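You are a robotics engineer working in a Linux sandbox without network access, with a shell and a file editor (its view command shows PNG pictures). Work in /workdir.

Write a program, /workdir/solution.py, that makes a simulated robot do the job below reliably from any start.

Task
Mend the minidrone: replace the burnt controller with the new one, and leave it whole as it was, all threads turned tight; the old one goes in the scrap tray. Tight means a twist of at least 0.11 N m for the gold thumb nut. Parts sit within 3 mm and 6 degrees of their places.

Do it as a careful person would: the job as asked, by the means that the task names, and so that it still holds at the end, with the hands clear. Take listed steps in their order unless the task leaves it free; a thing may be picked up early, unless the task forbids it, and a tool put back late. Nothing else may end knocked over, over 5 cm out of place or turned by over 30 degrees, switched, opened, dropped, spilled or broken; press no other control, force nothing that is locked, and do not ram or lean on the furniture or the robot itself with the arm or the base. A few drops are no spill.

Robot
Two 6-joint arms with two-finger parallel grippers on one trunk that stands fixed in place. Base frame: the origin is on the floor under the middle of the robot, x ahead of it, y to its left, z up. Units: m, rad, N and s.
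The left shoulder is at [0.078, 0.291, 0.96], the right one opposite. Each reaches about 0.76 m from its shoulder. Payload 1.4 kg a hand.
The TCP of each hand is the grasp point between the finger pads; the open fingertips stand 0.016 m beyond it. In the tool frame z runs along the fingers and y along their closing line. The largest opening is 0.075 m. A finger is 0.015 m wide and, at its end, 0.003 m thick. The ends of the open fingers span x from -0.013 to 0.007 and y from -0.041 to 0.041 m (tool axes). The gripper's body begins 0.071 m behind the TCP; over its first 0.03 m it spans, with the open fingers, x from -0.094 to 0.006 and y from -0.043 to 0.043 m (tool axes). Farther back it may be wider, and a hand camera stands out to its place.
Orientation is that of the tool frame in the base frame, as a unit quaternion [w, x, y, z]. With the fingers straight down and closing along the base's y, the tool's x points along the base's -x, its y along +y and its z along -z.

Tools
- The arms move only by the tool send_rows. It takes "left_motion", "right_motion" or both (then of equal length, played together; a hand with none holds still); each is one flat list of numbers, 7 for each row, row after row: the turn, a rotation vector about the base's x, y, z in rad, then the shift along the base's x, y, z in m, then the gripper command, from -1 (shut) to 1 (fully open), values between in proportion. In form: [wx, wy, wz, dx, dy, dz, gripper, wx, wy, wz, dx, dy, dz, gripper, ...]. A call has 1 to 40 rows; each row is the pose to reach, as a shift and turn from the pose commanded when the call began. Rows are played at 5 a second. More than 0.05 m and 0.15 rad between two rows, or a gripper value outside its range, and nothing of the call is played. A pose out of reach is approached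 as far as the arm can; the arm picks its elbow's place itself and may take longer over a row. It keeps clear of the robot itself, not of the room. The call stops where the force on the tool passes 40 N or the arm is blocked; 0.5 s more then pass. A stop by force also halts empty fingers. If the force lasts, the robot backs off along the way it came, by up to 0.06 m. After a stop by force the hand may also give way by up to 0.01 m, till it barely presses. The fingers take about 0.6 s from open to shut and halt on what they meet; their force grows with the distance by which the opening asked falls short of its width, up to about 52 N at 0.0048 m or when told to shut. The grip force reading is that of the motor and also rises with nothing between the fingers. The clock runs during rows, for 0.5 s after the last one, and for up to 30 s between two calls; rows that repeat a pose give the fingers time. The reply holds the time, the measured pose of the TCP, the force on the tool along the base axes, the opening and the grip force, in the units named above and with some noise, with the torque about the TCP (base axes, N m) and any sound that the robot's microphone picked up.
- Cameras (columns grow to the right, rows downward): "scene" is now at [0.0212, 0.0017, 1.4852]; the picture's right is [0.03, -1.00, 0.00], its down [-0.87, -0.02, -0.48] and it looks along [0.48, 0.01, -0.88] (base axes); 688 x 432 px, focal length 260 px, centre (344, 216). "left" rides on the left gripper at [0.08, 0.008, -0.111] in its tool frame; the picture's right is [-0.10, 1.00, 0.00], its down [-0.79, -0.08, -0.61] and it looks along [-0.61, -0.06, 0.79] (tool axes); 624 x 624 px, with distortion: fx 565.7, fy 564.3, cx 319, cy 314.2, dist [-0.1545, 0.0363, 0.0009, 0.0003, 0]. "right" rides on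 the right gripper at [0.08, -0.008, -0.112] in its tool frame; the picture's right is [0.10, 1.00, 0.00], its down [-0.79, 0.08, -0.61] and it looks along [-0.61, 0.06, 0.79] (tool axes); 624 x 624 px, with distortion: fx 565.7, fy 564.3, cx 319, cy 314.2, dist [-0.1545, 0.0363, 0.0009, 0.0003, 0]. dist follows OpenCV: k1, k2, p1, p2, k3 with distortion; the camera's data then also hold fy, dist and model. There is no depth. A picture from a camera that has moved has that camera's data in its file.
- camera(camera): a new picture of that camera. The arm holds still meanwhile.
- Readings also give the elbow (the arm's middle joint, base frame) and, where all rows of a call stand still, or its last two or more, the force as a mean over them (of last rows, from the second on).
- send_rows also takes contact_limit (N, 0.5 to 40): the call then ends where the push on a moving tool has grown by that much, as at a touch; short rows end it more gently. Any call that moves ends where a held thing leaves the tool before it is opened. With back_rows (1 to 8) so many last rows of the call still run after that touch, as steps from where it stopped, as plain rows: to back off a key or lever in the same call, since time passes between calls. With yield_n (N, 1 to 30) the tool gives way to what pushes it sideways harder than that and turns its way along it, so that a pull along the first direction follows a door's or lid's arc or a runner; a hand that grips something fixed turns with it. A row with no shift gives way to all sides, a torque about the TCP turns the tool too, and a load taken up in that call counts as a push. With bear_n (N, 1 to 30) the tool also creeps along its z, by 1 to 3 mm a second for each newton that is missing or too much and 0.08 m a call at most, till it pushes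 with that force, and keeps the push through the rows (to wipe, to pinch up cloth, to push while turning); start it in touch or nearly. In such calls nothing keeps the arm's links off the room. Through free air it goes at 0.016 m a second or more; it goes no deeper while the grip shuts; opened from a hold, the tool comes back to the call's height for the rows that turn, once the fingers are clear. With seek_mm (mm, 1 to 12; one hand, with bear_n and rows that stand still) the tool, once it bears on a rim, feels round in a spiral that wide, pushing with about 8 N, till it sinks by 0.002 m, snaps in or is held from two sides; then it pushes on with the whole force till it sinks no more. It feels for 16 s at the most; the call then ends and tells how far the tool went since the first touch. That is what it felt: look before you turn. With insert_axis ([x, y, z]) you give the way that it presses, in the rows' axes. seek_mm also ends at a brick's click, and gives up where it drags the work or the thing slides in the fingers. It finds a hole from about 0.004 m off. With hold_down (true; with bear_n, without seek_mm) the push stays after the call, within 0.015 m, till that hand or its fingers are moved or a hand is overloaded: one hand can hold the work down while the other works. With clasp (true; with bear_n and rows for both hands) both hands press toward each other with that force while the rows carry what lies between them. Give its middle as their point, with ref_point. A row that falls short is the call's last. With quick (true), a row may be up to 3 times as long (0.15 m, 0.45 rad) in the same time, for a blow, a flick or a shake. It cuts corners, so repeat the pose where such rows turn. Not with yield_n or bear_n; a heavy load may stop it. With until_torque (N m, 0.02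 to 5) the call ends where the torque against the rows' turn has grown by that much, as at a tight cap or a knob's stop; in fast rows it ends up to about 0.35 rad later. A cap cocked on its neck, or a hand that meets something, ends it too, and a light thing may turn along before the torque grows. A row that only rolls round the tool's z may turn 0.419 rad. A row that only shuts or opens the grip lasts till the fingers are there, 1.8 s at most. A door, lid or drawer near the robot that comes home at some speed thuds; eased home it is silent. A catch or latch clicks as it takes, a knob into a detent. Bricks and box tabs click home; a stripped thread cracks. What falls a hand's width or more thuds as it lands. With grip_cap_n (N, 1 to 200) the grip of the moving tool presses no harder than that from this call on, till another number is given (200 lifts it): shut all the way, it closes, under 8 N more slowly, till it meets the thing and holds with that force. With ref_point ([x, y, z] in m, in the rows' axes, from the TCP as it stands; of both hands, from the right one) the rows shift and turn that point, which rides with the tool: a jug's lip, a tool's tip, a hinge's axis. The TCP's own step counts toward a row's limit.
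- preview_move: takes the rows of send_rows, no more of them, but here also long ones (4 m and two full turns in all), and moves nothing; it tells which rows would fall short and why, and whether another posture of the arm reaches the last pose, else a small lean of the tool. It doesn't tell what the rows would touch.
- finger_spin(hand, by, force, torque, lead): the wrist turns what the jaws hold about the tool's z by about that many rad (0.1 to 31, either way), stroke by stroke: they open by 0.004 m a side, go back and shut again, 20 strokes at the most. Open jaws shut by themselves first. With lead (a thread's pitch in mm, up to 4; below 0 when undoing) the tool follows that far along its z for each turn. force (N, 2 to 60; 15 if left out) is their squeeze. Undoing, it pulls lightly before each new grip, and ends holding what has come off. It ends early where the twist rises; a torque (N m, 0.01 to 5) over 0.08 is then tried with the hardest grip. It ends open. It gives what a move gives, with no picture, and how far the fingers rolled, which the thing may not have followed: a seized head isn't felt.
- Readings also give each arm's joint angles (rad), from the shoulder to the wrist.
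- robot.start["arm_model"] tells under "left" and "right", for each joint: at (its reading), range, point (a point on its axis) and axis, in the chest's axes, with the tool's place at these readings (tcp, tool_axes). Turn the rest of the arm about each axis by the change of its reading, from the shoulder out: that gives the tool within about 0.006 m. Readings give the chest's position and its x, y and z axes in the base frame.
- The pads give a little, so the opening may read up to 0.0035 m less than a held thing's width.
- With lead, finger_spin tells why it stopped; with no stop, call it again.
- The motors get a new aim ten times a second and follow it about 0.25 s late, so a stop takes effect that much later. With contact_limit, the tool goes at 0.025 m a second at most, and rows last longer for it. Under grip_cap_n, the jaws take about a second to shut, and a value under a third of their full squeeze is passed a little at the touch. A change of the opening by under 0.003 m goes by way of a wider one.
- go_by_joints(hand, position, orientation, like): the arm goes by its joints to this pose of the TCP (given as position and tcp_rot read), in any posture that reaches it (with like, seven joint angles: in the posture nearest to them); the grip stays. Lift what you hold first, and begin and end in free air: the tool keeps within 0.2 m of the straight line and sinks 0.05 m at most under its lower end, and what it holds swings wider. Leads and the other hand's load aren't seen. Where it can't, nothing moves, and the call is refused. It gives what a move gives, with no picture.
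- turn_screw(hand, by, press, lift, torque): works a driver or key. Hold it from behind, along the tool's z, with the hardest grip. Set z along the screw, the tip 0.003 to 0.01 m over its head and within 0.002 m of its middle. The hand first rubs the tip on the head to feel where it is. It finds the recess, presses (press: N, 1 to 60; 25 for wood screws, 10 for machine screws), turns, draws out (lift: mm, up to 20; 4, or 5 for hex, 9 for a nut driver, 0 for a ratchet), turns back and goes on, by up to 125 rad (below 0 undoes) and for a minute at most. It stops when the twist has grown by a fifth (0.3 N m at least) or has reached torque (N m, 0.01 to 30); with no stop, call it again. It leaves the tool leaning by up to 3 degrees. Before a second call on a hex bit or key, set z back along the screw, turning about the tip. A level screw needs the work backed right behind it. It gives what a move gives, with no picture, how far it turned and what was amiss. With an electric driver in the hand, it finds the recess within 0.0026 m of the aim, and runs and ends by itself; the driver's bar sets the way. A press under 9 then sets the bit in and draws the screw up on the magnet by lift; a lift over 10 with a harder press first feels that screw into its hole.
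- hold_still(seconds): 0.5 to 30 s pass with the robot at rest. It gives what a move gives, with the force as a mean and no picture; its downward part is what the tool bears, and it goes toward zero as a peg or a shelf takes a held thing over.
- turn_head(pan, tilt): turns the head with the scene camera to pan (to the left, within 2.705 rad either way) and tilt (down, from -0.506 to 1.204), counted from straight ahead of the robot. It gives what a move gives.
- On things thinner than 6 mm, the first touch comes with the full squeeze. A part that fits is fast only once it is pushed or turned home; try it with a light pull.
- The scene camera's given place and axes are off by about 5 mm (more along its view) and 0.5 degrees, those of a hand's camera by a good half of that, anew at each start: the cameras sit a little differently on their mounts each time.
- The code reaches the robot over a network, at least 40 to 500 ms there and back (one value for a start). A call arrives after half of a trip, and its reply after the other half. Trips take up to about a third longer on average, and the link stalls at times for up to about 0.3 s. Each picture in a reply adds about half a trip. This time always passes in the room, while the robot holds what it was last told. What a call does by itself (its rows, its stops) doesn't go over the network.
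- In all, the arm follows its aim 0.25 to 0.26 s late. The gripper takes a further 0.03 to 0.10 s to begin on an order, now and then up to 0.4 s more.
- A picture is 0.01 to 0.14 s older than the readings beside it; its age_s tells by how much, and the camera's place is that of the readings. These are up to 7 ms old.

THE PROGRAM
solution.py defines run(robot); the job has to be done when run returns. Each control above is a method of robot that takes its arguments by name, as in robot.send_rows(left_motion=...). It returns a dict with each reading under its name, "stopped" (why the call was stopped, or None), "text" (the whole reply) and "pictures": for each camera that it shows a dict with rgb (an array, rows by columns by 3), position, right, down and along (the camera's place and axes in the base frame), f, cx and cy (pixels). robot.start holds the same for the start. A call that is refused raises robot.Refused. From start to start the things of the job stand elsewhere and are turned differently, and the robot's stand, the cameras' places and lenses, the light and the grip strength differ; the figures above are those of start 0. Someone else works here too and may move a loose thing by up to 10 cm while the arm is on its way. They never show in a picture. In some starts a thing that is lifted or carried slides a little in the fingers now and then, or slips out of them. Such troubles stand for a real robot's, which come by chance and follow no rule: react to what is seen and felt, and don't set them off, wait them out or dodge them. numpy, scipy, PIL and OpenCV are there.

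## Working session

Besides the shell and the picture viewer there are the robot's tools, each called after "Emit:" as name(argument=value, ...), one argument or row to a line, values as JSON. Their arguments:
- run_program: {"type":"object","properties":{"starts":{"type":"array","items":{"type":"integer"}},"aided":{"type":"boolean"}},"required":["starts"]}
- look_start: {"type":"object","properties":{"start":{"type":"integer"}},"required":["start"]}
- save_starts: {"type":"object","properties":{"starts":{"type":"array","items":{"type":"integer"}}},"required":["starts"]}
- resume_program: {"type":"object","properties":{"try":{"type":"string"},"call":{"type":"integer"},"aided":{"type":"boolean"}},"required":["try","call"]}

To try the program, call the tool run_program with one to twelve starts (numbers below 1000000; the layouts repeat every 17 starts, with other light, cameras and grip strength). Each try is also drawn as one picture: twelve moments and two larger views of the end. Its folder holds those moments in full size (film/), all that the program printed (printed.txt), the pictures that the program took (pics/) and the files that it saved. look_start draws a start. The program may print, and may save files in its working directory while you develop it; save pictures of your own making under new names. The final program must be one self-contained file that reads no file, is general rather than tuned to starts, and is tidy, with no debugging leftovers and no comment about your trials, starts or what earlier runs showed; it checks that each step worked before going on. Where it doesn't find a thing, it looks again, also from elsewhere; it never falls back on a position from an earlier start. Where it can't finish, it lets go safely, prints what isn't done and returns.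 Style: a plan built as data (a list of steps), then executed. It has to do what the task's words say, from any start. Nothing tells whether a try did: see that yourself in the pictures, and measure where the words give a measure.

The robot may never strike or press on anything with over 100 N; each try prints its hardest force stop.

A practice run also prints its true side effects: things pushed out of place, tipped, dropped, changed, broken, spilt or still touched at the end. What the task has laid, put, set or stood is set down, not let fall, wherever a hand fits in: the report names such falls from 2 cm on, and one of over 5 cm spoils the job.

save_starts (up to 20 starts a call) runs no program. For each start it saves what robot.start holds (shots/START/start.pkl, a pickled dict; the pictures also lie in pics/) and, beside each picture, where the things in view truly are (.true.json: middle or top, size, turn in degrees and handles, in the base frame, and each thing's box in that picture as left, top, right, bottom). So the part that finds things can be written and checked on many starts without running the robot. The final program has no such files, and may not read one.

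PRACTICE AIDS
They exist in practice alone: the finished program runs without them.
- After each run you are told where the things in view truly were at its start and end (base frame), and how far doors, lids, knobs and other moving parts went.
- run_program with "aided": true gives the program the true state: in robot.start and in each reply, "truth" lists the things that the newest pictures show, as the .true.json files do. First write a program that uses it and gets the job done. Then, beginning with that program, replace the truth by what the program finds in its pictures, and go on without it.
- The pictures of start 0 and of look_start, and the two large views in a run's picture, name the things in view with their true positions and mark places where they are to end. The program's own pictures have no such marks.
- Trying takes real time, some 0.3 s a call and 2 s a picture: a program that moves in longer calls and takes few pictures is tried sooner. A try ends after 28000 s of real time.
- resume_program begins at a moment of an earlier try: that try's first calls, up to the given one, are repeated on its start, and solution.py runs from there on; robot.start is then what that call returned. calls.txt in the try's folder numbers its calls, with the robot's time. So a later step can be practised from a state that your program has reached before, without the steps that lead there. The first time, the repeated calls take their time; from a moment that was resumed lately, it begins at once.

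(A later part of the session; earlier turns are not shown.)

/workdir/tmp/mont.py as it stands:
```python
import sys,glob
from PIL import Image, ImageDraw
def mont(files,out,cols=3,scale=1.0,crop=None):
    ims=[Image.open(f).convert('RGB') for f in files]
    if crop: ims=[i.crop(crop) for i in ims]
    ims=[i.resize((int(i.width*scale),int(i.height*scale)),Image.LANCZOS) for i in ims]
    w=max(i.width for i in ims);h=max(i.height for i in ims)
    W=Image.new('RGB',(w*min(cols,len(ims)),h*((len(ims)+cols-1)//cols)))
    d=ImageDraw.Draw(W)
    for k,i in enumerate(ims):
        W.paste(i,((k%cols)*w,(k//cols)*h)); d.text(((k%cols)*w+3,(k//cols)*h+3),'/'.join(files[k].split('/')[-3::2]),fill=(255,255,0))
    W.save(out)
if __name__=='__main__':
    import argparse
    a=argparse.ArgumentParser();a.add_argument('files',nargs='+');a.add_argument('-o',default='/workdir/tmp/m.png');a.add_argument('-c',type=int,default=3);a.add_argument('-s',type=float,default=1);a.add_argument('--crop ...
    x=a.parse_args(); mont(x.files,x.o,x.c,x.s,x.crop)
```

View /workdir/tmp/a.png

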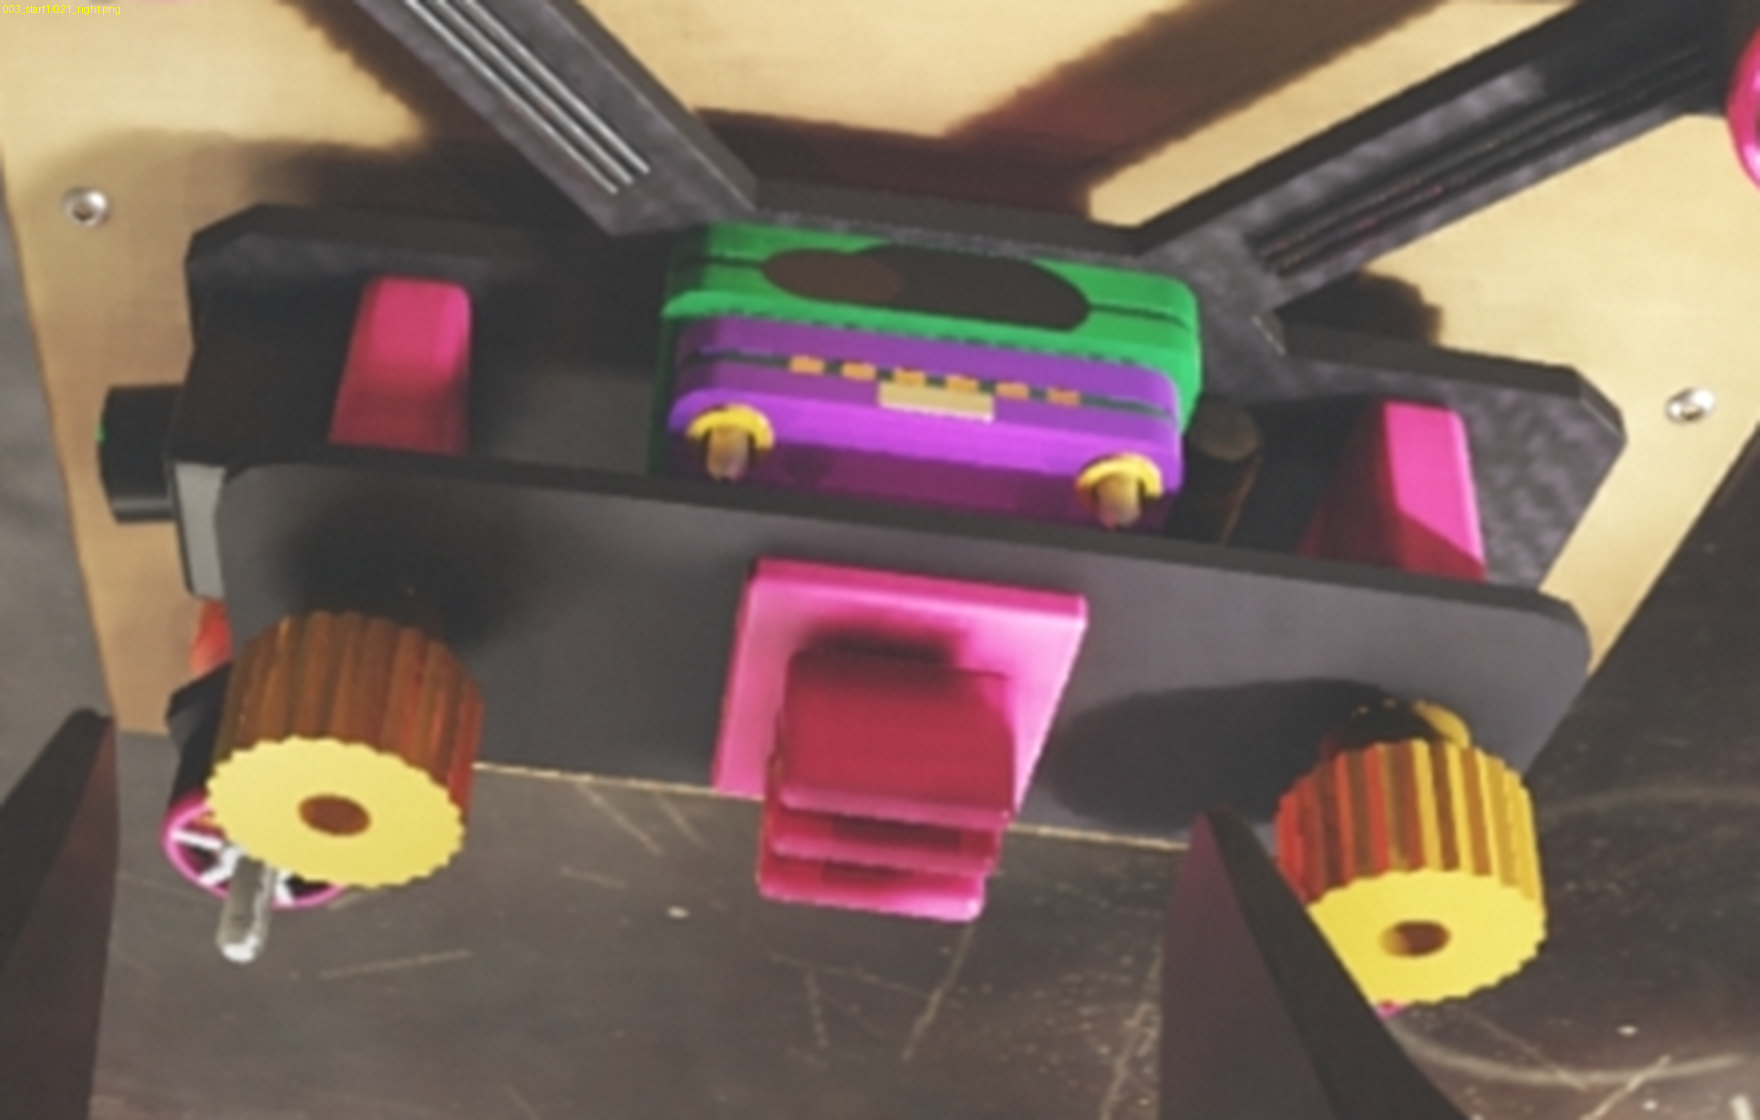

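View /workdir/tmp/b.png

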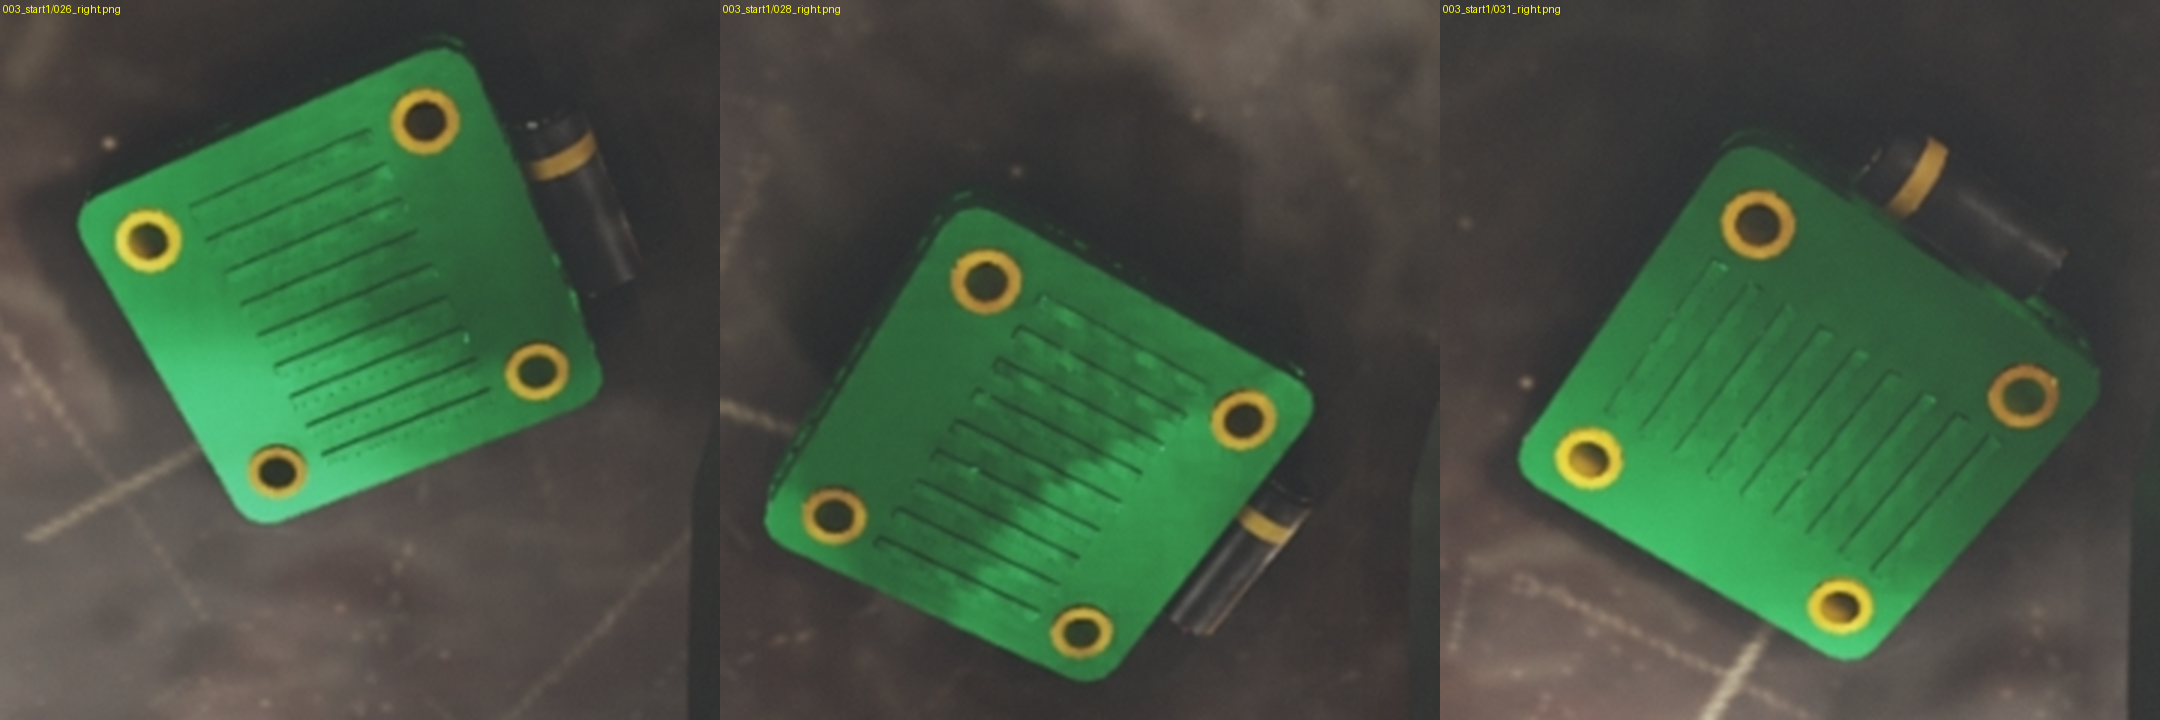

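```bash
cd /workdir; cat > tmp/ba0.py <<'EOF'
import numpy as np, json, cv2
from scipy.optimize import least_squares
from scipy.spatial.transform import Rotation as Rot
P='runs/003_start1/pics/'
obs={
'004':dict(m00=(222,43),m01=(488,62),m10=(227,274),m11=(445,287),n0=(249,200),n1=(447,211),sx0=(356,2),sy0=(199,147),sy1=(486,166),sx1=(333,280),b10=(194,283)),
'006':dict(m00=(194,73),m01=(535,97),m10=(209,349),n0=(230,275),sx0=(367,17),sy0=(174,196),sy1=(522,217),sx1=(337,345),b01=(588,21)),
'008':dict(m00=(356,46),m10=(128,271),m01=(546,275),m11=(333,423),sy0=(205,109),sx0=(480,117),sx1=(221,335),n0=(258,238),n1=(422,387),b10=(69,234),b01=(594,245)),
'011':dict(m10=(123,158),m00=(480,151),m11=(178,421),m01=(432,408),sy0=(299,76),sx1=(118,269),sx0=(474,256),n0=(313,245),n1=(311,447),b10=(60,63),b00=(527,59)),
'014':dict(m00=(142,222),m11=(587,271),m10=(343,408),sx0=(233,61),sy1=(531,90),n1=(474,219),n0=(263,355),b00=(90,182)),
}
def pt(k,m):
    s=lambda c:(-1,1)[int(c)]
    if k[0]=='m': return [s(k[1])*m[0],s(k[2])*m[1],m[2]]
    if k[0]=='n': return [0,s(k[1])*0.042,0.853]
    if k[:2]=='sx': return [s(k[2])*m[3],0,m[5]]
    if k[:2]=='sy': return [0,s(k[2])*m[4],m[5]]
    if k[0]=='b': return [s(k[1])*m[6],s(k[2])*m[7],m[8]]
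K=np.array([[565.7,0,319],[0,564.3,314.2],[0,0,1]]);D=np.array([-0.1545,0.0363,0.0009,0.0003,0])
C=np.array([0.384,-0.04,0])
cams=[]
for k in obs:
    j=json.load(open(P+k+'_right.json'));R=np.array([j['right'],j['down'],j['along']]).T
    cams.append((Rot.from_matrix(R).as_matrix(),np.array(j['position'])-C))
def res(x):
    m=x[:9];r=[]
    for i,(k,o) in enumerate(obs.items()):
        R=Rot.from_rotvec(x[9+6*i:12+6*i]).as_matrix()@cams[i][0];p=cams[i][1]+x[12+6*i:15+6*i]
        X=(np.array([pt(a,m) for a in o])-p)@R
        uv=cv2.projectPoints(X,np.zeros(3),np.zeros(3),K,D)[0][:,0]
        r+=list((uv-np.array(list(o.values()))).ravel())
    return np.array(r)
x0=np.r_[0.062,0.062,0.82,0.075,0.075,0.79,0.085,0.085,0.789,np.zeros(6*len(obs))]
s=least_squares(res,x0,loss='soft_l1',x_scale=0.01)
print(np.round(s.x[:9],4),np.std(s.fun))
for i in range(len(obs)): print(np.round(np.degrees(s.x[9+6*i:12+6*i]),2),np.round(s.x[12+6*i:15+6*i]*1000,1))
EOF
python3 tmp/ba0.py
```

```text
[0.058  0.058  0.8197 0.0759 0.076  0.7885 0.0829 0.0833 0.789 ] 1.0088683956322941
[-1.97  3.74 -2.84] [ 5.5 -5.5 13.5]
[-2.21  3.76 -2.97] [ 4.5 -5.3 12.5]
[-2.66  3.75 -3.03] [ 3.6 -9.4 13.3]
[-2.68  3.53 -3.02] [  5.3 -15.6   8. ]
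[-2.33  3.69 -2.39] [ 7.4 -1.4  5.6]
```

```bash
cd /workdir; python3 - <<'EOF'
import pickle
L=pickle.load(open('/workdir/runs/003_start1/log.pkl','rb'))
for o in L:
    if 'time_s' in o: print(o['time_s'],o['left_position'],o['left_tcp_rot'],o['left_joint angles'],o.get('left_mean force'),o['left_ft_torque'],o['left_finger_gap'])
for o in L:
    if 'time_s' in o: print(o['time_s'],o['right_position'],o['right_joint angles'],o.get('right_mean force'),o['right_ft_torque'],o['right_finger_gap'],o['right_grasp_force'])
EOF
```

```text
2.9 [0.291, 0.3502, 1.0002] [-0.013, -0.008, 1.0, 0.006] [-0.173, 0.052, 0.0, 1.696, 1.417, 1.587, -0.157] None [0.04, 0.1, 0.07] 0.0748
5.1 [0.2914, 0.3503, 1.0004] [-0.012, -0.005, 1.0, 0.005] [-0.173, 0.052, 0.0, 1.696, 1.415, 1.587, -0.162] [-4.29, -1.27, -2.46] [0.06, 0.07, 0.05] 0.0748
7.0 [0.2917, 0.3502, 1.0004] [-0.012, -0.005, 1.0, 0.006] [-0.173, 0.052, 0.0, 1.695, 1.415, 1.587, -0.162] [-4.11, -1.49, -2.32] [0.05, 0.08, 0.06] 0.0748
9.7 [0.2921, 0.3503, 1.0006] [-0.011, -0.005, 1.0, 0.006] [-0.173, 0.052, 0.0, 1.695, 1.415, 1.587, -0.162] [-3.49, -0.93, -2.31] [0.02, 0.07, 0.09] 0.0748
12.4 [0.2922, 0.3504, 1.0007] [-0.011, -0.005, 1.0, 0.006] [-0.173, 0.052, 0.0, 1.693, 1.415, 1.585, -0.162] [-3.3, -1.08, -2.49] [0.07, 0.06, 0.04] 0.0748
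17.7 [0.2927, 0.3505, 1.001] [-0.011, -0.005, 1.0, 0.006] [-0.173, 0.054, 0.0, 1.691, 1.415, 1.585, -0.162] [-3.65, -0.88, -1.61] [0.03, 0.06, 0.03] 0.0748
19.8 [0.2928, 0.3508, 1.0011] [-0.01, -0.005, 1.0, 0.006] [-0.175, 0.054, 0.0, 1.689, 1.415, 1.585, -0.164] [-3.16, -0.59, -0.91] [0.03, 0.11, 0.05] 0.0748
23.3 [0.2931, 0.3509, 1.0012] [-0.01, -0.005, 1.0, 0.005] [-0.175, 0.054, 0.0, 1.689, 1.415, 1.585, -0.164] [-2.82, -0.97, -1.25] [0.04, 0.04, 0.05] 0.0748
25.6 [0.2933, 0.3509, 1.0013] [-0.009, -0.005, 1.0, 0.005] [-0.175, 0.054, 0.0, 1.689, 1.415, 1.585, -0.164] [-2.8, -0.4, -1.05] [0.07, 0.1, 0.05] 0.0748
27.9 [0.2937, 0.3507, 1.0013] [-0.009, -0.005, 1.0, 0.005] [-0.175, 0.054, 0.0, 1.688, 1.414, 1.585, -0.164] None [0.07, 0.08, 0.03] 0.0748
30.1 [0.2938, 0.3508, 1.0013] [-0.009, -0.005, 1.0, 0.005] [-0.175, 0.054, 0.0, 1.688, 1.414, 1.585, -0.164] [-2.6, -0.65, -1.16] [0.04, 0.06, 0.03] 0.0748
33.2 [0.294, 0.3508, 1.0014] [-0.008, -0.005, 1.0, 0.005] [-0.175, 0.054, 0.0, 1.688, 1.414, 1.585, -0.164] [-2.27, -0.46, -1.08] [0.04, 0.1, 0.04] 0.0748
37.2 [0.2941, 0.3508, 1.0016] [-0.008, -0.005, 1.0, 0.005] [-0.175, 0.056, 0.0, 1.686, 1.414, 1.585, -0.164] [-2.82, -0.84, -1.51] [0.07, 0.11, 0.07] 0.0748
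40.1 [0.2942, 0.3509, 1.0016] [-0.008, -0.005, 1.0, 0.005] [-0.175, 0.056, 0.0, 1.686, 1.414, 1.585, -0.164] [-1.98, -0.89, -0.69] [0.02, 0.05, 0.07] 0.0748
42.4 [0.2944, 0.3509, 1.0016] [-0.008, -0.005, 1.0, 0.005] [-0.175, 0.056, 0.0, 1.684, 1.414, 1.585, -0.164] [-2.24, -0.77, -0.81] [0.01, 0.11, 0.0] 0.0748
2.9 [0.2893, -0.1639, 1.0177] [0.456, 0.126, 0.0, 1.541, 1.461, 1.553, 0.438] None [0.0, -0.02, 0.01] 0.0751 0.0
5.1 [0.3637, -0.0393, 0.9531] [0.639, 0.648, 0.0, 1.072, 1.405, 1.557, 0.628] [-4.99, -4.16, -2.59] [0.07, -0.04, 0.08] 0.0751 0.0
7.0 [0.3637, -0.0394, 0.8919] [0.639, 0.661, 0.0, 1.293, 1.175, 1.557, 0.628] [-0.06, -0.22, 1.73] [-0.01, 0.11, 0.06] 0.0751 0.2
9.7 [0.3691, -0.0553, 0.8858] [0.675, 0.686, 0.0, 1.274, 1.176, 1.56, -0.096] [-1.54, -2.01, 0.15] [0.02, 0.05, -0.06] 0.0751 0.1
12.4 [0.382, -0.062, 0.8756] [0.714, 0.688, 0.0, 1.316, 1.162, 1.56, -0.827] [3.9, 3.03, 0.44] [0.0, 0.07, -0.08] 0.0751 0.0
17.7 [0.3649, -0.0246, 0.8814] [0.625, 0.644, 0.0, 1.37, 1.169, 1.56, 1.403] [5.48, 4.36, 0.29] [0.02, 0.1, 0.08] 0.0751 0.0
19.8 [0.3712, -0.0205, 0.8803] [0.625, 0.607, 0.0, 1.429, 1.148, 1.56, 1.805] [4.69, 3.66, -0.2] [0.03, 0.08, 0.04] 0.0751 0.0
23.3 [0.3657, -0.0395, 0.895] [0.634, 0.649, 0.0, 1.299, 1.169, 1.56, 0.661] [-5.55, -4.7, -1.24] [0.06, -0.05, -0.07] 0.0751 0.0
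25.6 [0.3616, -0.042, 0.882] [0.775, 0.358, 0.0, 1.805, 0.646, 1.899, 0.698] [3.83, 3.2, 0.2] [-0.06, 0.1, 0.07] 0.0751 0.0
27.9 [0.4077, -0.2045, 0.9329] [0.243, 0.496, 0.0, 1.386, 1.236, 1.585, 0.262] None [-0.03, -0.13, -0.06] 0.0751 0.0
30.1 [0.4095, -0.2037, 0.8246] [0.244, 0.627, 0.0, 1.63, 0.874, 1.587, 0.26] [0.32, -0.04, 1.48] [-0.02, 0.07, -0.05] 0.0751 0.0
33.2 [0.4059, -0.2082, 0.8147] [0.339, 0.628, 0.0, 1.677, 0.859, 1.585, -0.639] [3.56, 0.58, 0.13] [-0.05, 0.03, -0.09] 0.0751 0.0
37.2 [0.4029, -0.2045, 0.8101] [0.192, 0.627, 0.0, 1.698, 0.85, 1.585, 0.77] [3.6, 1.03, -0.78] [-0.05, 0.09, 0.07] 0.0751 0.0
40.1 [0.4059, -0.2083, 0.8849] [0.234, 0.571, 0.0, 1.473, 1.131, 1.585, 0.26] [0.37, -0.18, -2.43] [-0.05, -0.12, -0.06] 0.0002 36.8
42.4 [0.4062, -0.2084, 0.8858] [0.234, 0.569, 0.0, 1.471, 1.131, 1.585, 0.255] [1.58, -0.02, -1.99] [-0.03, -0.1, -0.09] 0.0378 0.1
```

```bash
cd /workdir; cat > tmp/kin0.py <<'EOF'
import pickle, numpy as np
from scipy.spatial.transform import Rotation as Rot
np.set_printoptions(precision=4,suppress=True,linewidth=200)
for s in (0,1,4):
  st=pickle.load(open(f'/workdir/shots/{s}/start.pkl','rb'))
  for h in ('left','right'):
    m=st['arm_model'][h]
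    idx=[0,1,3,4,5,6]
    A=np.array(m['axis'])[idx];P=np.array(m['point'])[idx];q0=np.array(m['at'])[idx]
    T0=np.eye(4);T0[:3,:3]=np.array(m['tool_axes']).T;T0[:3,3]=m['tcp']
    def fk(q):
        T=np.eye(4);pts=[];ax=[]
        for a,p,d in zip(A,P,q-q0):
            pts.append(T[:3,:3]@p+T[:3,3]);ax.append(T[:3,:3]@a)
            E=np.eye(4);E[:3,:3]=Rot.from_rotvec(a/np.linalg.norm(a)*d).as_matrix();E[:3,3]=p-E[:3,:3]@p
            T=T@E
        return T@T0,np.array(pts),np.array(ax)
    T,pts,ax=fk(np.array([0,0,np.pi/2,np.pi/2,np.pi/2,0]))
    print(s,h);print(np.c_[pts,ax]);print(T)
    if s==1 and h=='right':
        L=pickle.load(open('/workdir/runs/003_start1/log.pkl','rb'))
        for o in L:
            if 'time_s' in o:
                T=fk(np.array(o['right_joint angles'])[idx])[0]
                q=o['right_tcp_rot'];R=Rot.from_quat([*q[1:],q[0]]).as_matrix()
                print((T[:3,3]+o['chest position']-o['right_position'])*1000,np.degrees(Rot.from_matrix(T[:3,:3]@R.T).as_rotvec()))
EOF
python3 tmp/kin0.py
```

```text
0 left
[[ 0.06    0.3    -0.0409  0.      0.     -1.    ]
 [ 0.08    0.3     0.      0.      1.      0.    ]
 [ 0.08    0.2999  0.264   0.      1.     -0.    ]
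 [ 0.325   0.2999  0.324   0.      1.     -0.    ]
 [ 0.3645  0.3     0.25    1.     -0.0001  0.    ]
 [ 0.3251  0.3     0.2147  0.0001 -0.      1.    ]]
[[-1.      0.0001 -0.0001  0.281 ]
 [ 0.0001  1.      0.      0.3   ]
 [ 0.      0.     -1.      0.0837]
 [ 0.      0.      0.      1.    ]]
0 right
[[ 0.06   -0.3    -0.0409  0.      0.      1.    ]
 [ 0.08   -0.3    -0.     -0.      1.      0.    ]
 [ 0.08   -0.3     0.264  -0.      1.      0.    ]
 [ 0.325  -0.3     0.3241 -0.      1.     -0.    ]
 [ 0.3645 -0.3     0.25   -1.     -0.0001 -0.    ]
 [ 0.3249 -0.3     0.2147 -0.      0.     -1.    ]]
[[-1.     -0.0001 -0.      0.281 ]
 [-0.0001  1.      0.     -0.2999]
 [ 0.      0.0001 -1.      0.0837]
 [ 0.      0.      0.      1.    ]]
1 left
[[ 0.06    0.3    -0.0409  0.      0.     -1.    ]
 [ 0.08    0.2999  0.      0.      1.      0.    ]
 [ 0.08    0.3     0.264   0.      1.      0.    ]
 [ 0.325   0.3     0.324   0.      1.      0.    ]
 [ 0.3645  0.3     0.25    1.     -0.      0.0001]
 [ 0.325   0.3     0.2147 -0.0001  0.      1.    ]]
[[-1.     -0.0001  0.0001  0.281 ]
 [-0.0001  1.     -0.      0.2999]
 [-0.0001 -0.     -1.      0.0837]
 [ 0.      0.      0.      1.    ]]
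1 right
[[ 0.06   -0.3    -0.0409  0.      0.      1.    ]
 [ 0.08   -0.3     0.     -0.      1.      0.    ]
 [ 0.0801 -0.3     0.264  -0.      1.      0.    ]
 [ 0.325  -0.3     0.324  -0.      1.      0.    ]
 [ 0.3645 -0.3     0.25   -1.     -0.0001  0.    ]
 [ 0.3249 -0.3     0.2147  0.     -0.     -1.    ]]
[[-1.0001 -0.0001  0.      0.281 ]
 [-0.0002  1.     -0.     -0.3   ]
 [ 0.     -0.0001 -1.      0.0837]
 [ 0.      0.      0.      1.    ]]
[0.1972 0.6332 0.0165] [-0.0071  0.0799  0.0144]
[-0.2841 -0.115  -0.1014] [-0.0624  0.0421  0.0707]
[-0.0884  0.1304  0.2814] [-0.0831 -0.0024  0.0687]
[ 0.1609 -0.142   0.5493] [ 0.0007 -0.0184 -0.1219]
[-0.0701  0.626   0.2192] [0.0974 0.0721 0.0731]
[-0.2148  0.1886 -0.3524] [-0.0527  0.0858  0.0848]
[0.4792 0.4059 0.3124] [ 0.0597 -0.1196 -0.0449]
[-0.0049  0.1066  0.1864] [ 0.0803 -0.0675  0.0711]
[ 0.0853 -0.0127  0.0556] [ 0.0508 -0.0184 -0.0491]
[-0.0428  0.0928  0.0982] [0.1201 0.0892 0.0554]
[ 0.1796 -0.2628 -0.4169] [-0.0631 -0.0184  0.0013]
[-0.1887 -0.0986  0.3769] [-0.0449 -0.0068  0.102 ]
[0.1328 0.0607 0.2424] [0.0135 0.0564 0.0374]
[-0.1445  0.0179  0.1826] [0.0015 0.0515 0.0196]
[0.2725 0.0703 0.354 ] [-0.0554 -0.0533 -0.0375]
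4 left
[[ 0.06    0.3    -0.0409  0.      0.     -1.    ]
 [ 0.08    0.2999  0.      0.0001  1.      0.    ]
 [ 0.08    0.3     0.264   0.0001  1.     -0.    ]
 [ 0.325   0.2999  0.3241  0.0001  1.     -0.    ]
 [ 0.3645  0.3     0.2501  1.     -0.      0.0002]
 [ 0.325   0.3     0.2147 -0.0001 -0.      1.    ]]
[[-1.      0.0001  0.0001  0.2809]
 [ 0.0001  1.      0.      0.3001]
 [-0.0001  0.     -1.      0.0838]
 [ 0.      0.      0.      1.    ]]
4 right
[[ 0.06   -0.3    -0.0409  0.      0.      1.    ]
 [ 0.08   -0.2999  0.      0.      1.      0.    ]
 [ 0.08   -0.2999  0.264   0.      1.      0.    ]
 [ 0.325  -0.3     0.324   0.      1.      0.    ]
 [ 0.3645 -0.3     0.25   -1.      0.     -0.0001]
 [ 0.325  -0.3     0.2147  0.0001  0.     -1.    ]]
[[-1.     -0.      0.0001  0.281 ]
 [-0.      1.      0.     -0.3   ]
 [-0.0001  0.     -1.      0.0837]
 [ 0.      0.      0.      1.    ]]
```

```bash
cd /workdir; mkdir -p src; cat > src/base0.py <<'EOF'
import numpy as np, pickle, time, cv2
from scipy.spatial.transform import Rotation as Rot
np.set_printoptions(precision=4,suppress=True,linewidth=200)
def rot(v): return Rot.from_rotvec(v).as_matrix()
def rotvec(R): return Rot.from_matrix(R).as_rotvec()
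def pose(R=np.eye(3),p=(0,0,0)):
    T=np.eye(4);T[:3,:3]=R;T[:3,3]=p;return T
def inv(T): return pose(T[:3,:3].T,-T[:3,:3].T@T[:3,3])
def q2R(q): return Rot.from_quat([q[1],q[2],q[3],q[0]]).as_matrix()
def down(yaw=0,tilt=0): return rot([0,0,yaw])@rot([0,tilt,0])@np.diag([-1.,1,-1])
IDX=[0,1,3,4,5,6]
class Kin:
    def __init__(s,st,h):
        m=st['arm_model'][h]
        s.A=np.array(m['axis'])[IDX];s.A/=np.linalg.norm(s.A,axis=1)[:,None];s.P=np.array(m['point'])[IDX]+st['chest position'];s.q0=np.array(m['at'])[IDX]
        s.T0=pose(Rot.from_matrix(np.array(m['tool_axes']).T).as_matrix(),np.array(m['tcp'])+st['chest position'])
        s.range=np.array(m['range'])[IDX]
    def fk(s,q,jac=False):
        T=np.eye(4);pts=[];ax=[]
        for a,p,d in zip(s.A,s.P,q-s.q0):
            pts.append(T[:3,:3]@p+T[:3,3]);ax.append(T[:3,:3]@a)
            R=cv2.Rodrigues(a*d)[0];T=T@pose(R,p-R@p)
        T=T@s.T0
        if not jac: return T
        ax=np.array(ax)
        return T,np.r_[np.cross(ax,T[:3,3]-np.array(pts)).T,ax.T]
    def ik(s,T,q):
        q=np.array(q,float)
        for _ in range(60):
            F,J=s.fk(q,True)
            e=np.r_[T[:3,3]-F[:3,3],rotvec(T[:3,:3]@F[:3,:3].T)]
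            if np.abs(e).max()<1e-6: return q
            d=np.linalg.solve(J.T@J+1e-6*np.eye(6),J.T@e)
            q+=d*min(1,0.4/np.abs(d).max())
        return None
LOG=[]
class Arm:
    def __init__(s,robot,h):
        s.r=robot;s.h=h;s.k=Kin(robot.start,h);s.g=1
        s.take(robot.start);s.cmd=s.read.copy()
    def take(s,o):
        s.o=o;s.read=pose(q2R(o[s.h+'_tcp_rot']),o[s.h+'_position'])
        s.q=s.k.ik(s.read,np.array(o[s.h+'_joint angles'])[IDX])
    def log(s,kind,o,tag=''):
        LOG.append(dict(kind=kind,h=s.h,cmd=s.cmd.copy(),o=o,tag=tag))
    def move(s,T,g=None,hold=1,step=0.03,tag='',**kw):
        g=s.g if g is None else g
        d=T[:3,3]-s.cmd[:3,3]; w=rotvec(T[:3,:3]@s.cmd[:3,:3].T)
        n=int(max(np.linalg.norm(d)/step,np.linalg.norm(w)/0.12))+1
        rows=[]
        for i in list(range(1,n+1))+[n]*hold: rows+=list(w*i/n)+list(d*i/n)+[g]
        o=s.r.send_rows(**{s.h+'_motion':[float(x) for x in rows]},**kw)
        s.cmd=T.copy();s.g=g;s.take(o);s.log('move',o,tag)
        return o
    def joints(s,T,tag=''):
        q=Rot.from_matrix(T[:3,:3]).as_quat()
        o=s.r.go_by_joints(hand=s.h,position=[float(x) for x in T[:3,3]],orientation=[float(x) for x in (q[3],*q[:3])])
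        s.cmd=T.copy();s.take(o);s.log('joints',o,tag);return o
    def pic(s,tag=''):
        o=s.r.camera(camera=s.h);s.log('pic',o,tag);return o['pictures'][s.h]
EOF
cat src/base0.py > solution.py; cat >> solution.py <<'EOF'
def run(robot):
    T={t['name']:t for t in robot.start['truth'] if 'centre' in t}
    c=np.array(T['minidrone frame']['centre'])
    L=Arm(robot,'left');R=Arm(robot,'right')
    L.move(pose(down(),[0.3,0.35,1.0]))
    P=pose(down(np.pi/2),[c[0],c[1],0.92])
    R.move(P)
    o=R.joints(P,'sync');print(o['text'])
    o=R.joints(pose(down(np.pi/2),[c[0],c[1],0.921]),'sync');print(o['text'])
    o=R.joints(P,'sync');print(o['text'])
    q0=R.k.ik(P,R.q)
    seq=np.r_[np.arange(1,9),np.arange(7,-9,-1),np.arange(-7,1)]*0.006
    for i,a in enumerate(seq):
        R.move(R.k.fk(q0+a*np.array([1,1,1,1,1,1])),hold=0,tag='sweep')
        if i%4==3: R.pic('sweep')
    for j in range(6):
        for sg in (1,-1):
            d=np.zeros(6);d[j]=0.1*sg
            R.move(R.k.fk(q0+d),hold=0,tag='away')
            R.move(P,hold=1,tag='back%d%+d'%(j,sg));R.pic('back%d%+d'%(j,sg))
    pickle.dump((robot.start,LOG),open('log.pkl','wb'))
EOF
```

```text
(no output)
```

Emit:
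run_program(
  starts=[2],
  aided=true,
)

```text
start 2: the program ran to its end; ended at 68 s after 81 calls; force stops 0; side effects: none; picture: runs/004_start2/film.png
truly, at the start (base frame, m): new controller middle [0.35, -0.294, 0.784], turned -52.0 degrees; purple flight board middle [0.434, -0.04, 0.82], turned -90.0 degrees; canopy plate middle [0.434, -0.04, 0.842], turned -90.0 degrees; gold thumb nut middle [0.434, 0.002, 0.844], turned -90.0 degrees; gold thumb nut middle [0.434, -0.082, 0.844], turned -90.0 degrees; burnt controller middle [0.434, -0.036, 0.811], turned -90.0 degrees; scrap tray top [0.421, 0.132, 0.784], turned 90.0 degrees; minidrone frame middle [0.434, -0.04, 0.815], turned -90.0 degrees; scrap tray middle [0.421, 0.132, 0.794], turned -90.0 degrees; orange left-turning propeller middle [0.626, -0.2, 0.783], turned -171.0 degrees
truly, at the end (base frame, m): purple flight board middle [0.434, -0.04, 0.82], turned -90.0 degrees; canopy plate middle [0.434, -0.04, 0.842], turned -90.0 degrees; gold thumb nut middle [0.434, 0.002, 0.844], turned -90.0 degrees; gold thumb nut middle [0.434, -0.082, 0.844], turned -90.0 degrees; burnt controller middle [0.434, -0.036, 0.811], turned -90.0 degrees; scrap tray top [0.421, 0.132, 0.784], turned 90.0 degrees; minidrone frame middle [0.434, -0.04, 0.815], turned -90.0 degrees; scrap tray middle [0.421, 0.132, 0.794], turned -90.0 degrees; white parts tray middle [0.776, -0.076, 0.797], turned 92.0 degrees; red screwdriver middle [0.751, 0.014, 0.792], turned 175.0 degrees; steel tweezers middle [0.822, 0.079, 0.782], turned 96.0 degrees
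truly, parts that move: arm switch turns from -16 (shut) to 16 (open) degrees: -16 at the start, -16 to -16 on the way, -16 at the end
time_s: 7.2
left_position: [0.2908, 0.3496, 0.9998]
left_tcp_rot: [-0.011, -0.006, 1.0, 0.006]
left_wrist_force: [-4.7, -1.1, -2.0]
left_ft_torque: [0.05, 0.06, 0.07]
left_finger_gap: 0.0747
left_grasp_force: 0.0
left_joint angles: [-0.171, 0.047, 0.0, 1.702, 1.412, 1.587, -0.159]
left_elbow: [0.0926, 0.3066, 1.2217]
right_position: [0.4344, -0.0397, 0.9266]
right_tcp_rot: [0.011, -0.7, 0.714, 0.004]
right_wrist_force: [-6.9, -6.0, -2.4]
right_ft_torque: [0.07, -0.03, -0.04]
right_finger_gap: 0.075
right_grasp_force: 0.1
right_joint angles: [0.677, 0.925, 0.0, 0.693, 1.503, 1.562, -0.871]
right_elbow: [0.2399, -0.1538, 1.1185]
chest position: [0.0, 0.0, 0.9598]
chest axes: [[1.0, 0.0, 0.0], [0.0, 1.0, 0.0], [0.0, 0.0, 1.0]]
head pan, tilt: [-0.094, 1.052]
time_s: 8.1
left_position: [0.2908, 0.3496, 0.9998]
left_tcp_rot: [-0.011, -0.006, 1.0, 0.006]
left_wrist_force: [-3.0, -1.5, -1.6]
left_ft_torque: [0.09, 0.06, 0.03]
left_finger_gap: 0.0747
left_grasp_force: 0.0
left_joint angles: [-0.171, 0.047, 0.0, 1.702, 1.412, 1.587, -0.159]
left_elbow: [0.0926, 0.3066, 1.2217]
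right_position: [0.4344, -0.0396, 0.9267]
right_tcp_rot: [0.011, -0.7, 0.714, 0.004]
right_wrist_force: [-6.9, -5.8, -2.8]
right_ft_torque: [0.07, -0.02, -0.08]
right_finger_gap: 0.075
right_grasp_force: 0.0
right_joint angles: [0.677, 0.925, 0.0, 0.691, 1.504, 1.562, -0.871]
right_elbow: [0.2399, -0.1538, 1.1185]
chest position: [0.0, 0.0, 0.9598]
chest axes: [[1.0, 0.0, 0.0], [0.0, 1.0, 0.0], [0.0, 0.0, 1.0]]
head pan, tilt: [-0.094, 1.052]
time_s: 8.9
left_position: [0.2909, 0.3497, 0.9999]
left_tcp_rot: [-0.011, -0.006, 1.0, 0.006]
left_wrist_force: [-3.7, -0.9, -1.6]
left_ft_torque: [0.01, 0.08, 0.06]
left_finger_gap: 0.0747
left_grasp_force: 0.1
left_joint angles: [-0.171, 0.047, 0.0, 1.702, 1.412, 1.587, -0.159]
left_elbow: [0.0926, 0.3066, 1.2217]
right_position: [0.4344, -0.0396, 0.9267]
right_tcp_rot: [0.011, -0.7, 0.714, 0.004]
right_wrist_force: [-7.0, -6.0, -2.7]
right_ft_torque: [0.03, -0.03, -0.02]
right_finger_gap: 0.075
right_grasp_force: 0.1
right_joint angles: [0.679, 0.925, 0.0, 0.691, 1.504, 1.562, -0.871]
right_elbow: [0.2399, -0.1538, 1.1185]
chest position: [0.0, 0.0, 0.9598]
chest axes: [[1.0, 0.0, 0.0], [0.0, 1.0, 0.0], [0.0, 0.0, 1.0]]
head pan, tilt: [-0.094, 1.052]
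```

```bash
cd /workdir; cat > tmp/an1.py <<'EOF'
import sys; sys.path.insert(0,'src')
from base0 import *
st,LOG=pickle.load(open('runs/004_start2/log.pkl','rb'))
k=Kin(st,'right');q0=None
for e in LOG:
    if e['h']!='right' or e['kind']=='pic': continue
    o=e['o'];qr=np.array(o['right_joint angles'])[IDX]
    q=k.ik(pose(q2R(o['right_tcp_rot']),o['right_position']),qr);qc=k.ik(e['cmd'],qr)
    if q0 is None: q0=qc
    J=k.fk(q,True)[1];tau=J.T@np.r_[o['right_wrist_force'],o['right_ft_torque']]
    print('%-7s %5.1f'%(e['tag'],o['time_s']),np.round((qc-q0)*1000).astype(int),'lag',np.round((qc-q)*1000,1),'tau',np.round(tau,2))
EOF
python3 tmp/an1.py
```

```text
          6.4 [0 0 0 0 0 0] lag [  4.8  26.7 -21.2  15.9   8.1 -20.8] tau [-0.5   1.24  2.29  2.18 -0.04  0.37]
sync      7.2 [0 0 0 0 0 0] lag [  4.7  21.4  -9.5   9.3  10.1 -15.2] tau [-0.49  1.28  2.23  2.08 -0.05  0.34]
sync      8.1 [ 0  2 -7  5  0  0] lag [  4.5  22.3 -14.9  13.7  10.1 -15.4] tau [-0.45  1.46  2.3   2.05 -0.09  0.38]
sync      8.9 [0 0 0 0 0 0] lag [  4.5  20.7  -7.8   8.3  10.1 -15.4] tau [-0.44  1.44  2.34  2.12 -0.04  0.32]
sweep     9.8 [6 6 6 6 6 6] lag [ 10.2  29.9 -12.   19.2  15.9  -9.7] tau [-0.45  0.56  1.07  1.01  0.    0.21]
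sweep    10.7 [12 12 12 12 12 12] lag [ 8.7 27.2 -4.9 17.1 18.3 -2.6] tau [-0.56  0.39  0.98  1.02  0.08  0.16]
sweep    11.5 [18 18 18 18 18 18] lag [ 6.8 29.6 -1.5 18.2 15.3 -0.3] tau [-0.28  0.03  0.95  1.25 -0.03  0.2 ]
sweep    12.3 [24 24 24 24 24 24] lag [ 4.5 36.6 -7.3 25.4 14.5  7.3] tau [-0.17 -0.89 -0.43  0.08  0.08 -0.04]
sweep    13.4 [30 30 30 30 30 30] lag [ 7.8 36.  -7.6 26.6 17.  13.2] tau [-0.56 -0.84 -0.42  0.04  0.26 -0.09]
sweep    14.5 [36 36 36 36 36 36] lag [  5.9  31.7 -10.4  24.2  15.1  13.7] tau [ 0.21 -0.35  0.2   0.52 -0.13  0.04]
sweep    15.3 [42 42 42 42 42 42] lag [  8.9  44.4 -22.2  37.5  17.   19.4] tau [-0.77 -0.74 -0.09  0.39  0.28 -0.02]
sweep    16.2 [48 48 48 48 48 48] lag [  6.4  51.2 -38.5  45.1  16.3  13.5] tau [ 0.01 -0.42 -0.32 -0.11  0.01 -0.05]
sweep    17.4 [42 42 42 42 42 42] lag [  1.   38.2 -35.6  33.2  10.    8.1] tau [-0.18  0.7   1.39  1.29 -0.09  0.14]
sweep    18.2 [36 36 36 36 36 36] lag [ -1.3  27.8 -33.1  21.1   5.7   1.5] tau [-0.03  1.08  2.    1.82 -0.2   0.26]
sweep    19.1 [30 30 30 30 30 30] lag [ -5.7  23.7 -40.6  20.7   0.   -2.8] tau [ 0.17  1.1   1.82  1.56 -0.25  0.26]
sweep    19.9 [24 24 24 24 24 24] lag [ -8.5  15.9 -41.   15.1  -7.8 -11.2] tau [-0.08  0.81  1.12  0.88 -0.12  0.19]
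sweep    21.0 [18 18 18 18 18 18] lag [ -6.2   4.9 -20.    3.1 -11.  -14.2] tau [ 0.12  1.02  1.5   1.24 -0.24  0.27]
sweep    21.9 [12 12 12 12 12 12] lag [ -8.    2.1 -25.5   1.2 -12.8 -12.9] tau [ 0.12  0.47  0.67  0.55 -0.06  0.15]
sweep    22.8 [6 6 6 6 6 6] lag [ -9.   -6.8 -20.8  -6.7 -16.5 -15.3] tau [ 0.13  0.18  0.07 -0.02  0.01  0.05]
sweep    23.6 [0 0 0 0 0 0] lag [ -7.4 -19.2  -9.9 -17.6 -16.4 -13.4] tau [ 0.36  1.25  1.09  0.56 -0.24  0.19]
sweep    24.9 [-6 -6 -6 -6 -6 -6] lag [ -6.8 -23.8 -13.8 -13.8 -13.3 -15.4] tau [ 0.22  0.94  0.39 -0.16 -0.1   0.02]
sweep    25.7 [-12 -12 -12 -12 -12 -12] lag [ -7.7 -28.6 -22.3 -17.1 -13.4 -10.6] tau [ 0.31  0.87  0.46 -0.01 -0.13  0.06]
sweep    26.8 [-18 -18 -18 -18 -18 -18] lag [ -5.9 -31.3 -25.4 -12.1 -11.6 -12.9] tau [ 0.63  0.51 -0.03 -0.41 -0.22  0.01]
sweep    27.6 [-24 -24 -24 -24 -24 -24] lag [ -6.3 -44.2 -11.3 -25.9 -13.  -13.3] tau [ 0.03  0.73  0.37 -0.03 -0.03  0.01]
sweep    28.9 [-30 -30 -30 -30 -30 -30] lag [ -8.8 -25.5 -37.8  -6.1 -17.4 -14.6] tau [ 0.55  0.65  0.18 -0.22 -0.23  0.07]
sweep    29.8 [-36 -36 -36 -36 -36 -36] lag [ -6.5 -35.7 -14.  -14.5 -16.1 -11.2] tau [ 0.2   0.31 -0.52 -0.95 -0.05 -0.08]
sweep    30.7 [-42 -42 -42 -42 -42 -42] lag [ -5.1 -42.8 -10.8 -23.9 -13.1 -10.1] tau [ 0.19  0.95  0.43 -0.09 -0.08  0.02]
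sweep    31.5 [-48 -48 -48 -48 -48 -48] lag [ -7.1 -30.6 -21.9 -11.3 -14.4 -12.7] tau [ 0.71  0.24 -0.31 -0.6  -0.18 -0.04]
sweep    32.6 [-42 -42 -42 -42 -42 -42] lag [ -1.5 -28.2  -6.9 -10.9  -8.3  -4.2] tau [ 0.15  0.71  0.34 -0.07 -0.09  0.07]
sweep    33.5 [-36 -36 -36 -36 -36 -36] lag [  0.6 -28.3  14.2 -11.3  -4.2  -0.7] tau [ 0.13  1.21  1.08  0.62 -0.14  0.1 ]
sweep    34.3 [-30 -30 -30 -30 -30 -30] lag [  5.9 -15.7   7.    1.2   1.7   6. ] tau [-0.36  0.33 -0.09 -0.37  0.1  -0.11]
sweep    35.3 [-24 -24 -24 -24 -24 -24] lag [ 7.3 -2.  -2.4 15.2  5.6 13.1] tau [-0.03 -0.85 -1.24 -1.11  0.13 -0.23]
sweep    36.4 [-18 -18 -18 -18 -18 -18] lag [ 4.4  9.1 -7.1 27.  10.9 10.2] tau [ 0.46 -0.59 -1.06 -1.05 -0.12 -0.21]
sweep    37.3 [-12 -12 -12 -12 -12 -12] lag [ 6.1  9.  10.4 20.1 13.4  9.4] tau [ 0.03 -0.48 -0.86 -0.88 -0.01 -0.19]
sweep    38.1 [-6 -6 -6 -6 -6 -6] lag [ 4.6 14.6 11.4 20.1 13.6  9.7] tau [-0.61 -0.56 -0.66 -0.51  0.22 -0.15]
sweep    39.2 [0 0 0 0 0 0] lag [ 7.6 22.7 10.  17.9 15.8 11.4] tau [-0.33 -0.97 -0.8  -0.41  0.18 -0.12]
away     40.6 [100   0   0   0   0   0] lag [-3.  23.5  9.2 14.7 10.7 10. ] tau [ 0.33 -0.08  0.22  0.35 -0.16  0.06]
back0+1  41.8 [0 0 0 0 0 0] lag [-0.4 20.6 11.3 11.5  8.6  5.1] tau [-0.06  0.42  0.73  0.67 -0.01  0.05]
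away     43.1 [-100    0    0    0    0    0] lag [-1.1 13.  20.5  3.8  7.8  3.9] tau [-0.47  0.28  0.57  0.56  0.02  0.04]
back0-1  44.3 [0 0 0 0 0 0] lag [-1.2 22.5  3.6 13.1 10.2  7.1] tau [-0.12  0.08  0.42  0.5   0.03  0.  ]
away     45.6 [  0 100   0   0   0   0] lag [-2.4 28.8 -3.5  7.6  7.1  4.9] tau [-0.12 -0.8  -0.36  0.12  0.09 -0.02]
back1+1  46.9 [0 0 0 0 0 0] lag [ -0.4 -24.8  -9.6  13.2   9.8   8.2] tau [ 0.64 -0.03 -0.69 -0.95 -0.17 -0.16]
away     48.1 [   0 -100    0    0    0    0] lag [  0.2 -21.  -18.   20.6   8.7   6.9] tau [ 0.04  0.93  0.53 -0.01 -0.1  -0.02]
back1-1  49.3 [0 0 0 0 0 0] lag [-1.8 20.7  2.2  4.3  8.9  6.6] tau [ 0.11  0.28  1.13  1.35 -0.14  0.16]
away     50.4 [  0   0 100   0   0   0] lag [-1.5 24.7 11.6 14.5  8.9  7.2] tau [-0.13 -0.78 -0.52 -0.13  0.09 -0.05]
back2+1  51.4 [0 0 0 0 0 0] lag [-1.6  1.   5.1 -7.   8.   5.5] tau [-0.04  0.98  1.48  1.31 -0.14  0.18]
away     52.5 [   0    0 -100    0    0    0] lag [ -0.9 -21.8  -7.3 -21.6   9.2   4.5] tau [-0.13  0.69  0.67  0.46 -0.08  0.08]
back2-1  53.5 [0 0 0 0 0 0] lag [-0.4  4.2 -1.6  0.5  8.4  6.7] tau [ 0.13  0.06  0.06  0.04 -0.06 -0.03]
away     54.8 [  0   0   0 100   0   0] lag [ -0.1  18.2 -52.6 105.3   9.    7.1] tau [-0.06 -1.12 -1.34 -1.    0.13 -0.18]
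back3+1  55.9 [0 0 0 0 0 0] lag [ -0.7  15.7 -47.2  56.7   8.7   6.3] tau [ 0.05  0.27  0.24  0.15 -0.04 -0.04]
away     56.9 [   0    0    0 -100    0    0] lag [ -1.3  18.5 -52.5  57.9   8.8   2.4] tau [ 0.23 -0.63 -1.03 -0.9  -0.06 -0.17]
back3-1  58.3 [0 0 0 0 0 0] lag [ -0.4  17.6 -50.9 104.6   9.5   4.9] tau [ 0.18 -0.96 -1.28 -1.04  0.02 -0.19]
away     59.4 [  0   0   0   0 100   0] lag [ -1.5  15.  -46.3  97.   30.4   5. ] tau [-0.07 -0.21 -0.2  -0.16  0.02 -0.05]
back4+1  60.5 [0 0 0 0 0 0] lag [ -2.5  17.8 -51.4  95.9 -19.7   3.8] tau [ 0.2  -0.38 -0.78 -0.79  0.03 -0.14]
away     61.7 [   0    0    0    0 -100    0] lag [ -0.4  19.5 -54.6  96.8 -17.1   4.1] tau [-0.24 -0.38 -0.58 -0.53  0.2  -0.12]
back4-1  62.8 [0 0 0 0 0 0] lag [ -1.3  20.5 -55.8  97.7  18.6   3.8] tau [ 0.36 -0.76 -1.24 -1.14 -0.09 -0.15]
away     63.9 [  0   0   0   0   0 100] lag [ -2.7  18.3 -52.8  96.3   6.   25. ] tau [-0.14 -0.16 -0.52 -0.58  0.06 -0.13]
back5+1  64.9 [0 0 0 0 0 0] lag [ -1.3  19.  -55.   97.7   5.8 -17. ] tau [-0.17 -0.04 -0.42 -0.54  0.04 -0.04]
away     66.0 [   0    0    0    0    0 -100] lag [  0.1  22.5 -60.  101.2   6.9 -26.5] tau [ 0.32 -0.03 -0.44 -0.57 -0.11 -0.03]
back5-1  67.3 [0 0 0 0 0 0] lag [ -0.9  23.8 -63.1 102.9   7.   14.4] tau [-0.17 -0.25 -0.82 -0.93  0.11 -0.18]
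```

```bash
cd /workdir; python3 - <<'EOF'
from PIL import Image
P='runs/003_start1/pics/'
cr=[('011',123,158),('011',480,151),('014',343,408),('021',195,40),('008',356,46),('008',546,275),('014',142,222),('006',209,349)]
W=Image.new('RGB',(4*480,2*480))
for i,(k,x,y) in enumerate(cr):
    W.paste(Image.open(P+k+'_right.png').crop((x-60,y-60,x+60,y+60)).resize((480,480),Image.BICUBIC),((i%4)*480,(i//4)*480))
W.save('tmp/a.png')
EOF
python3 tmp/mont.py $(for s in 2 3 5 6 9 12 14 16; do echo shots/$s/pics/000_left.png; done) -c 4 -s 0.8 -o tmp/b.png
```

```text
(no output)
```

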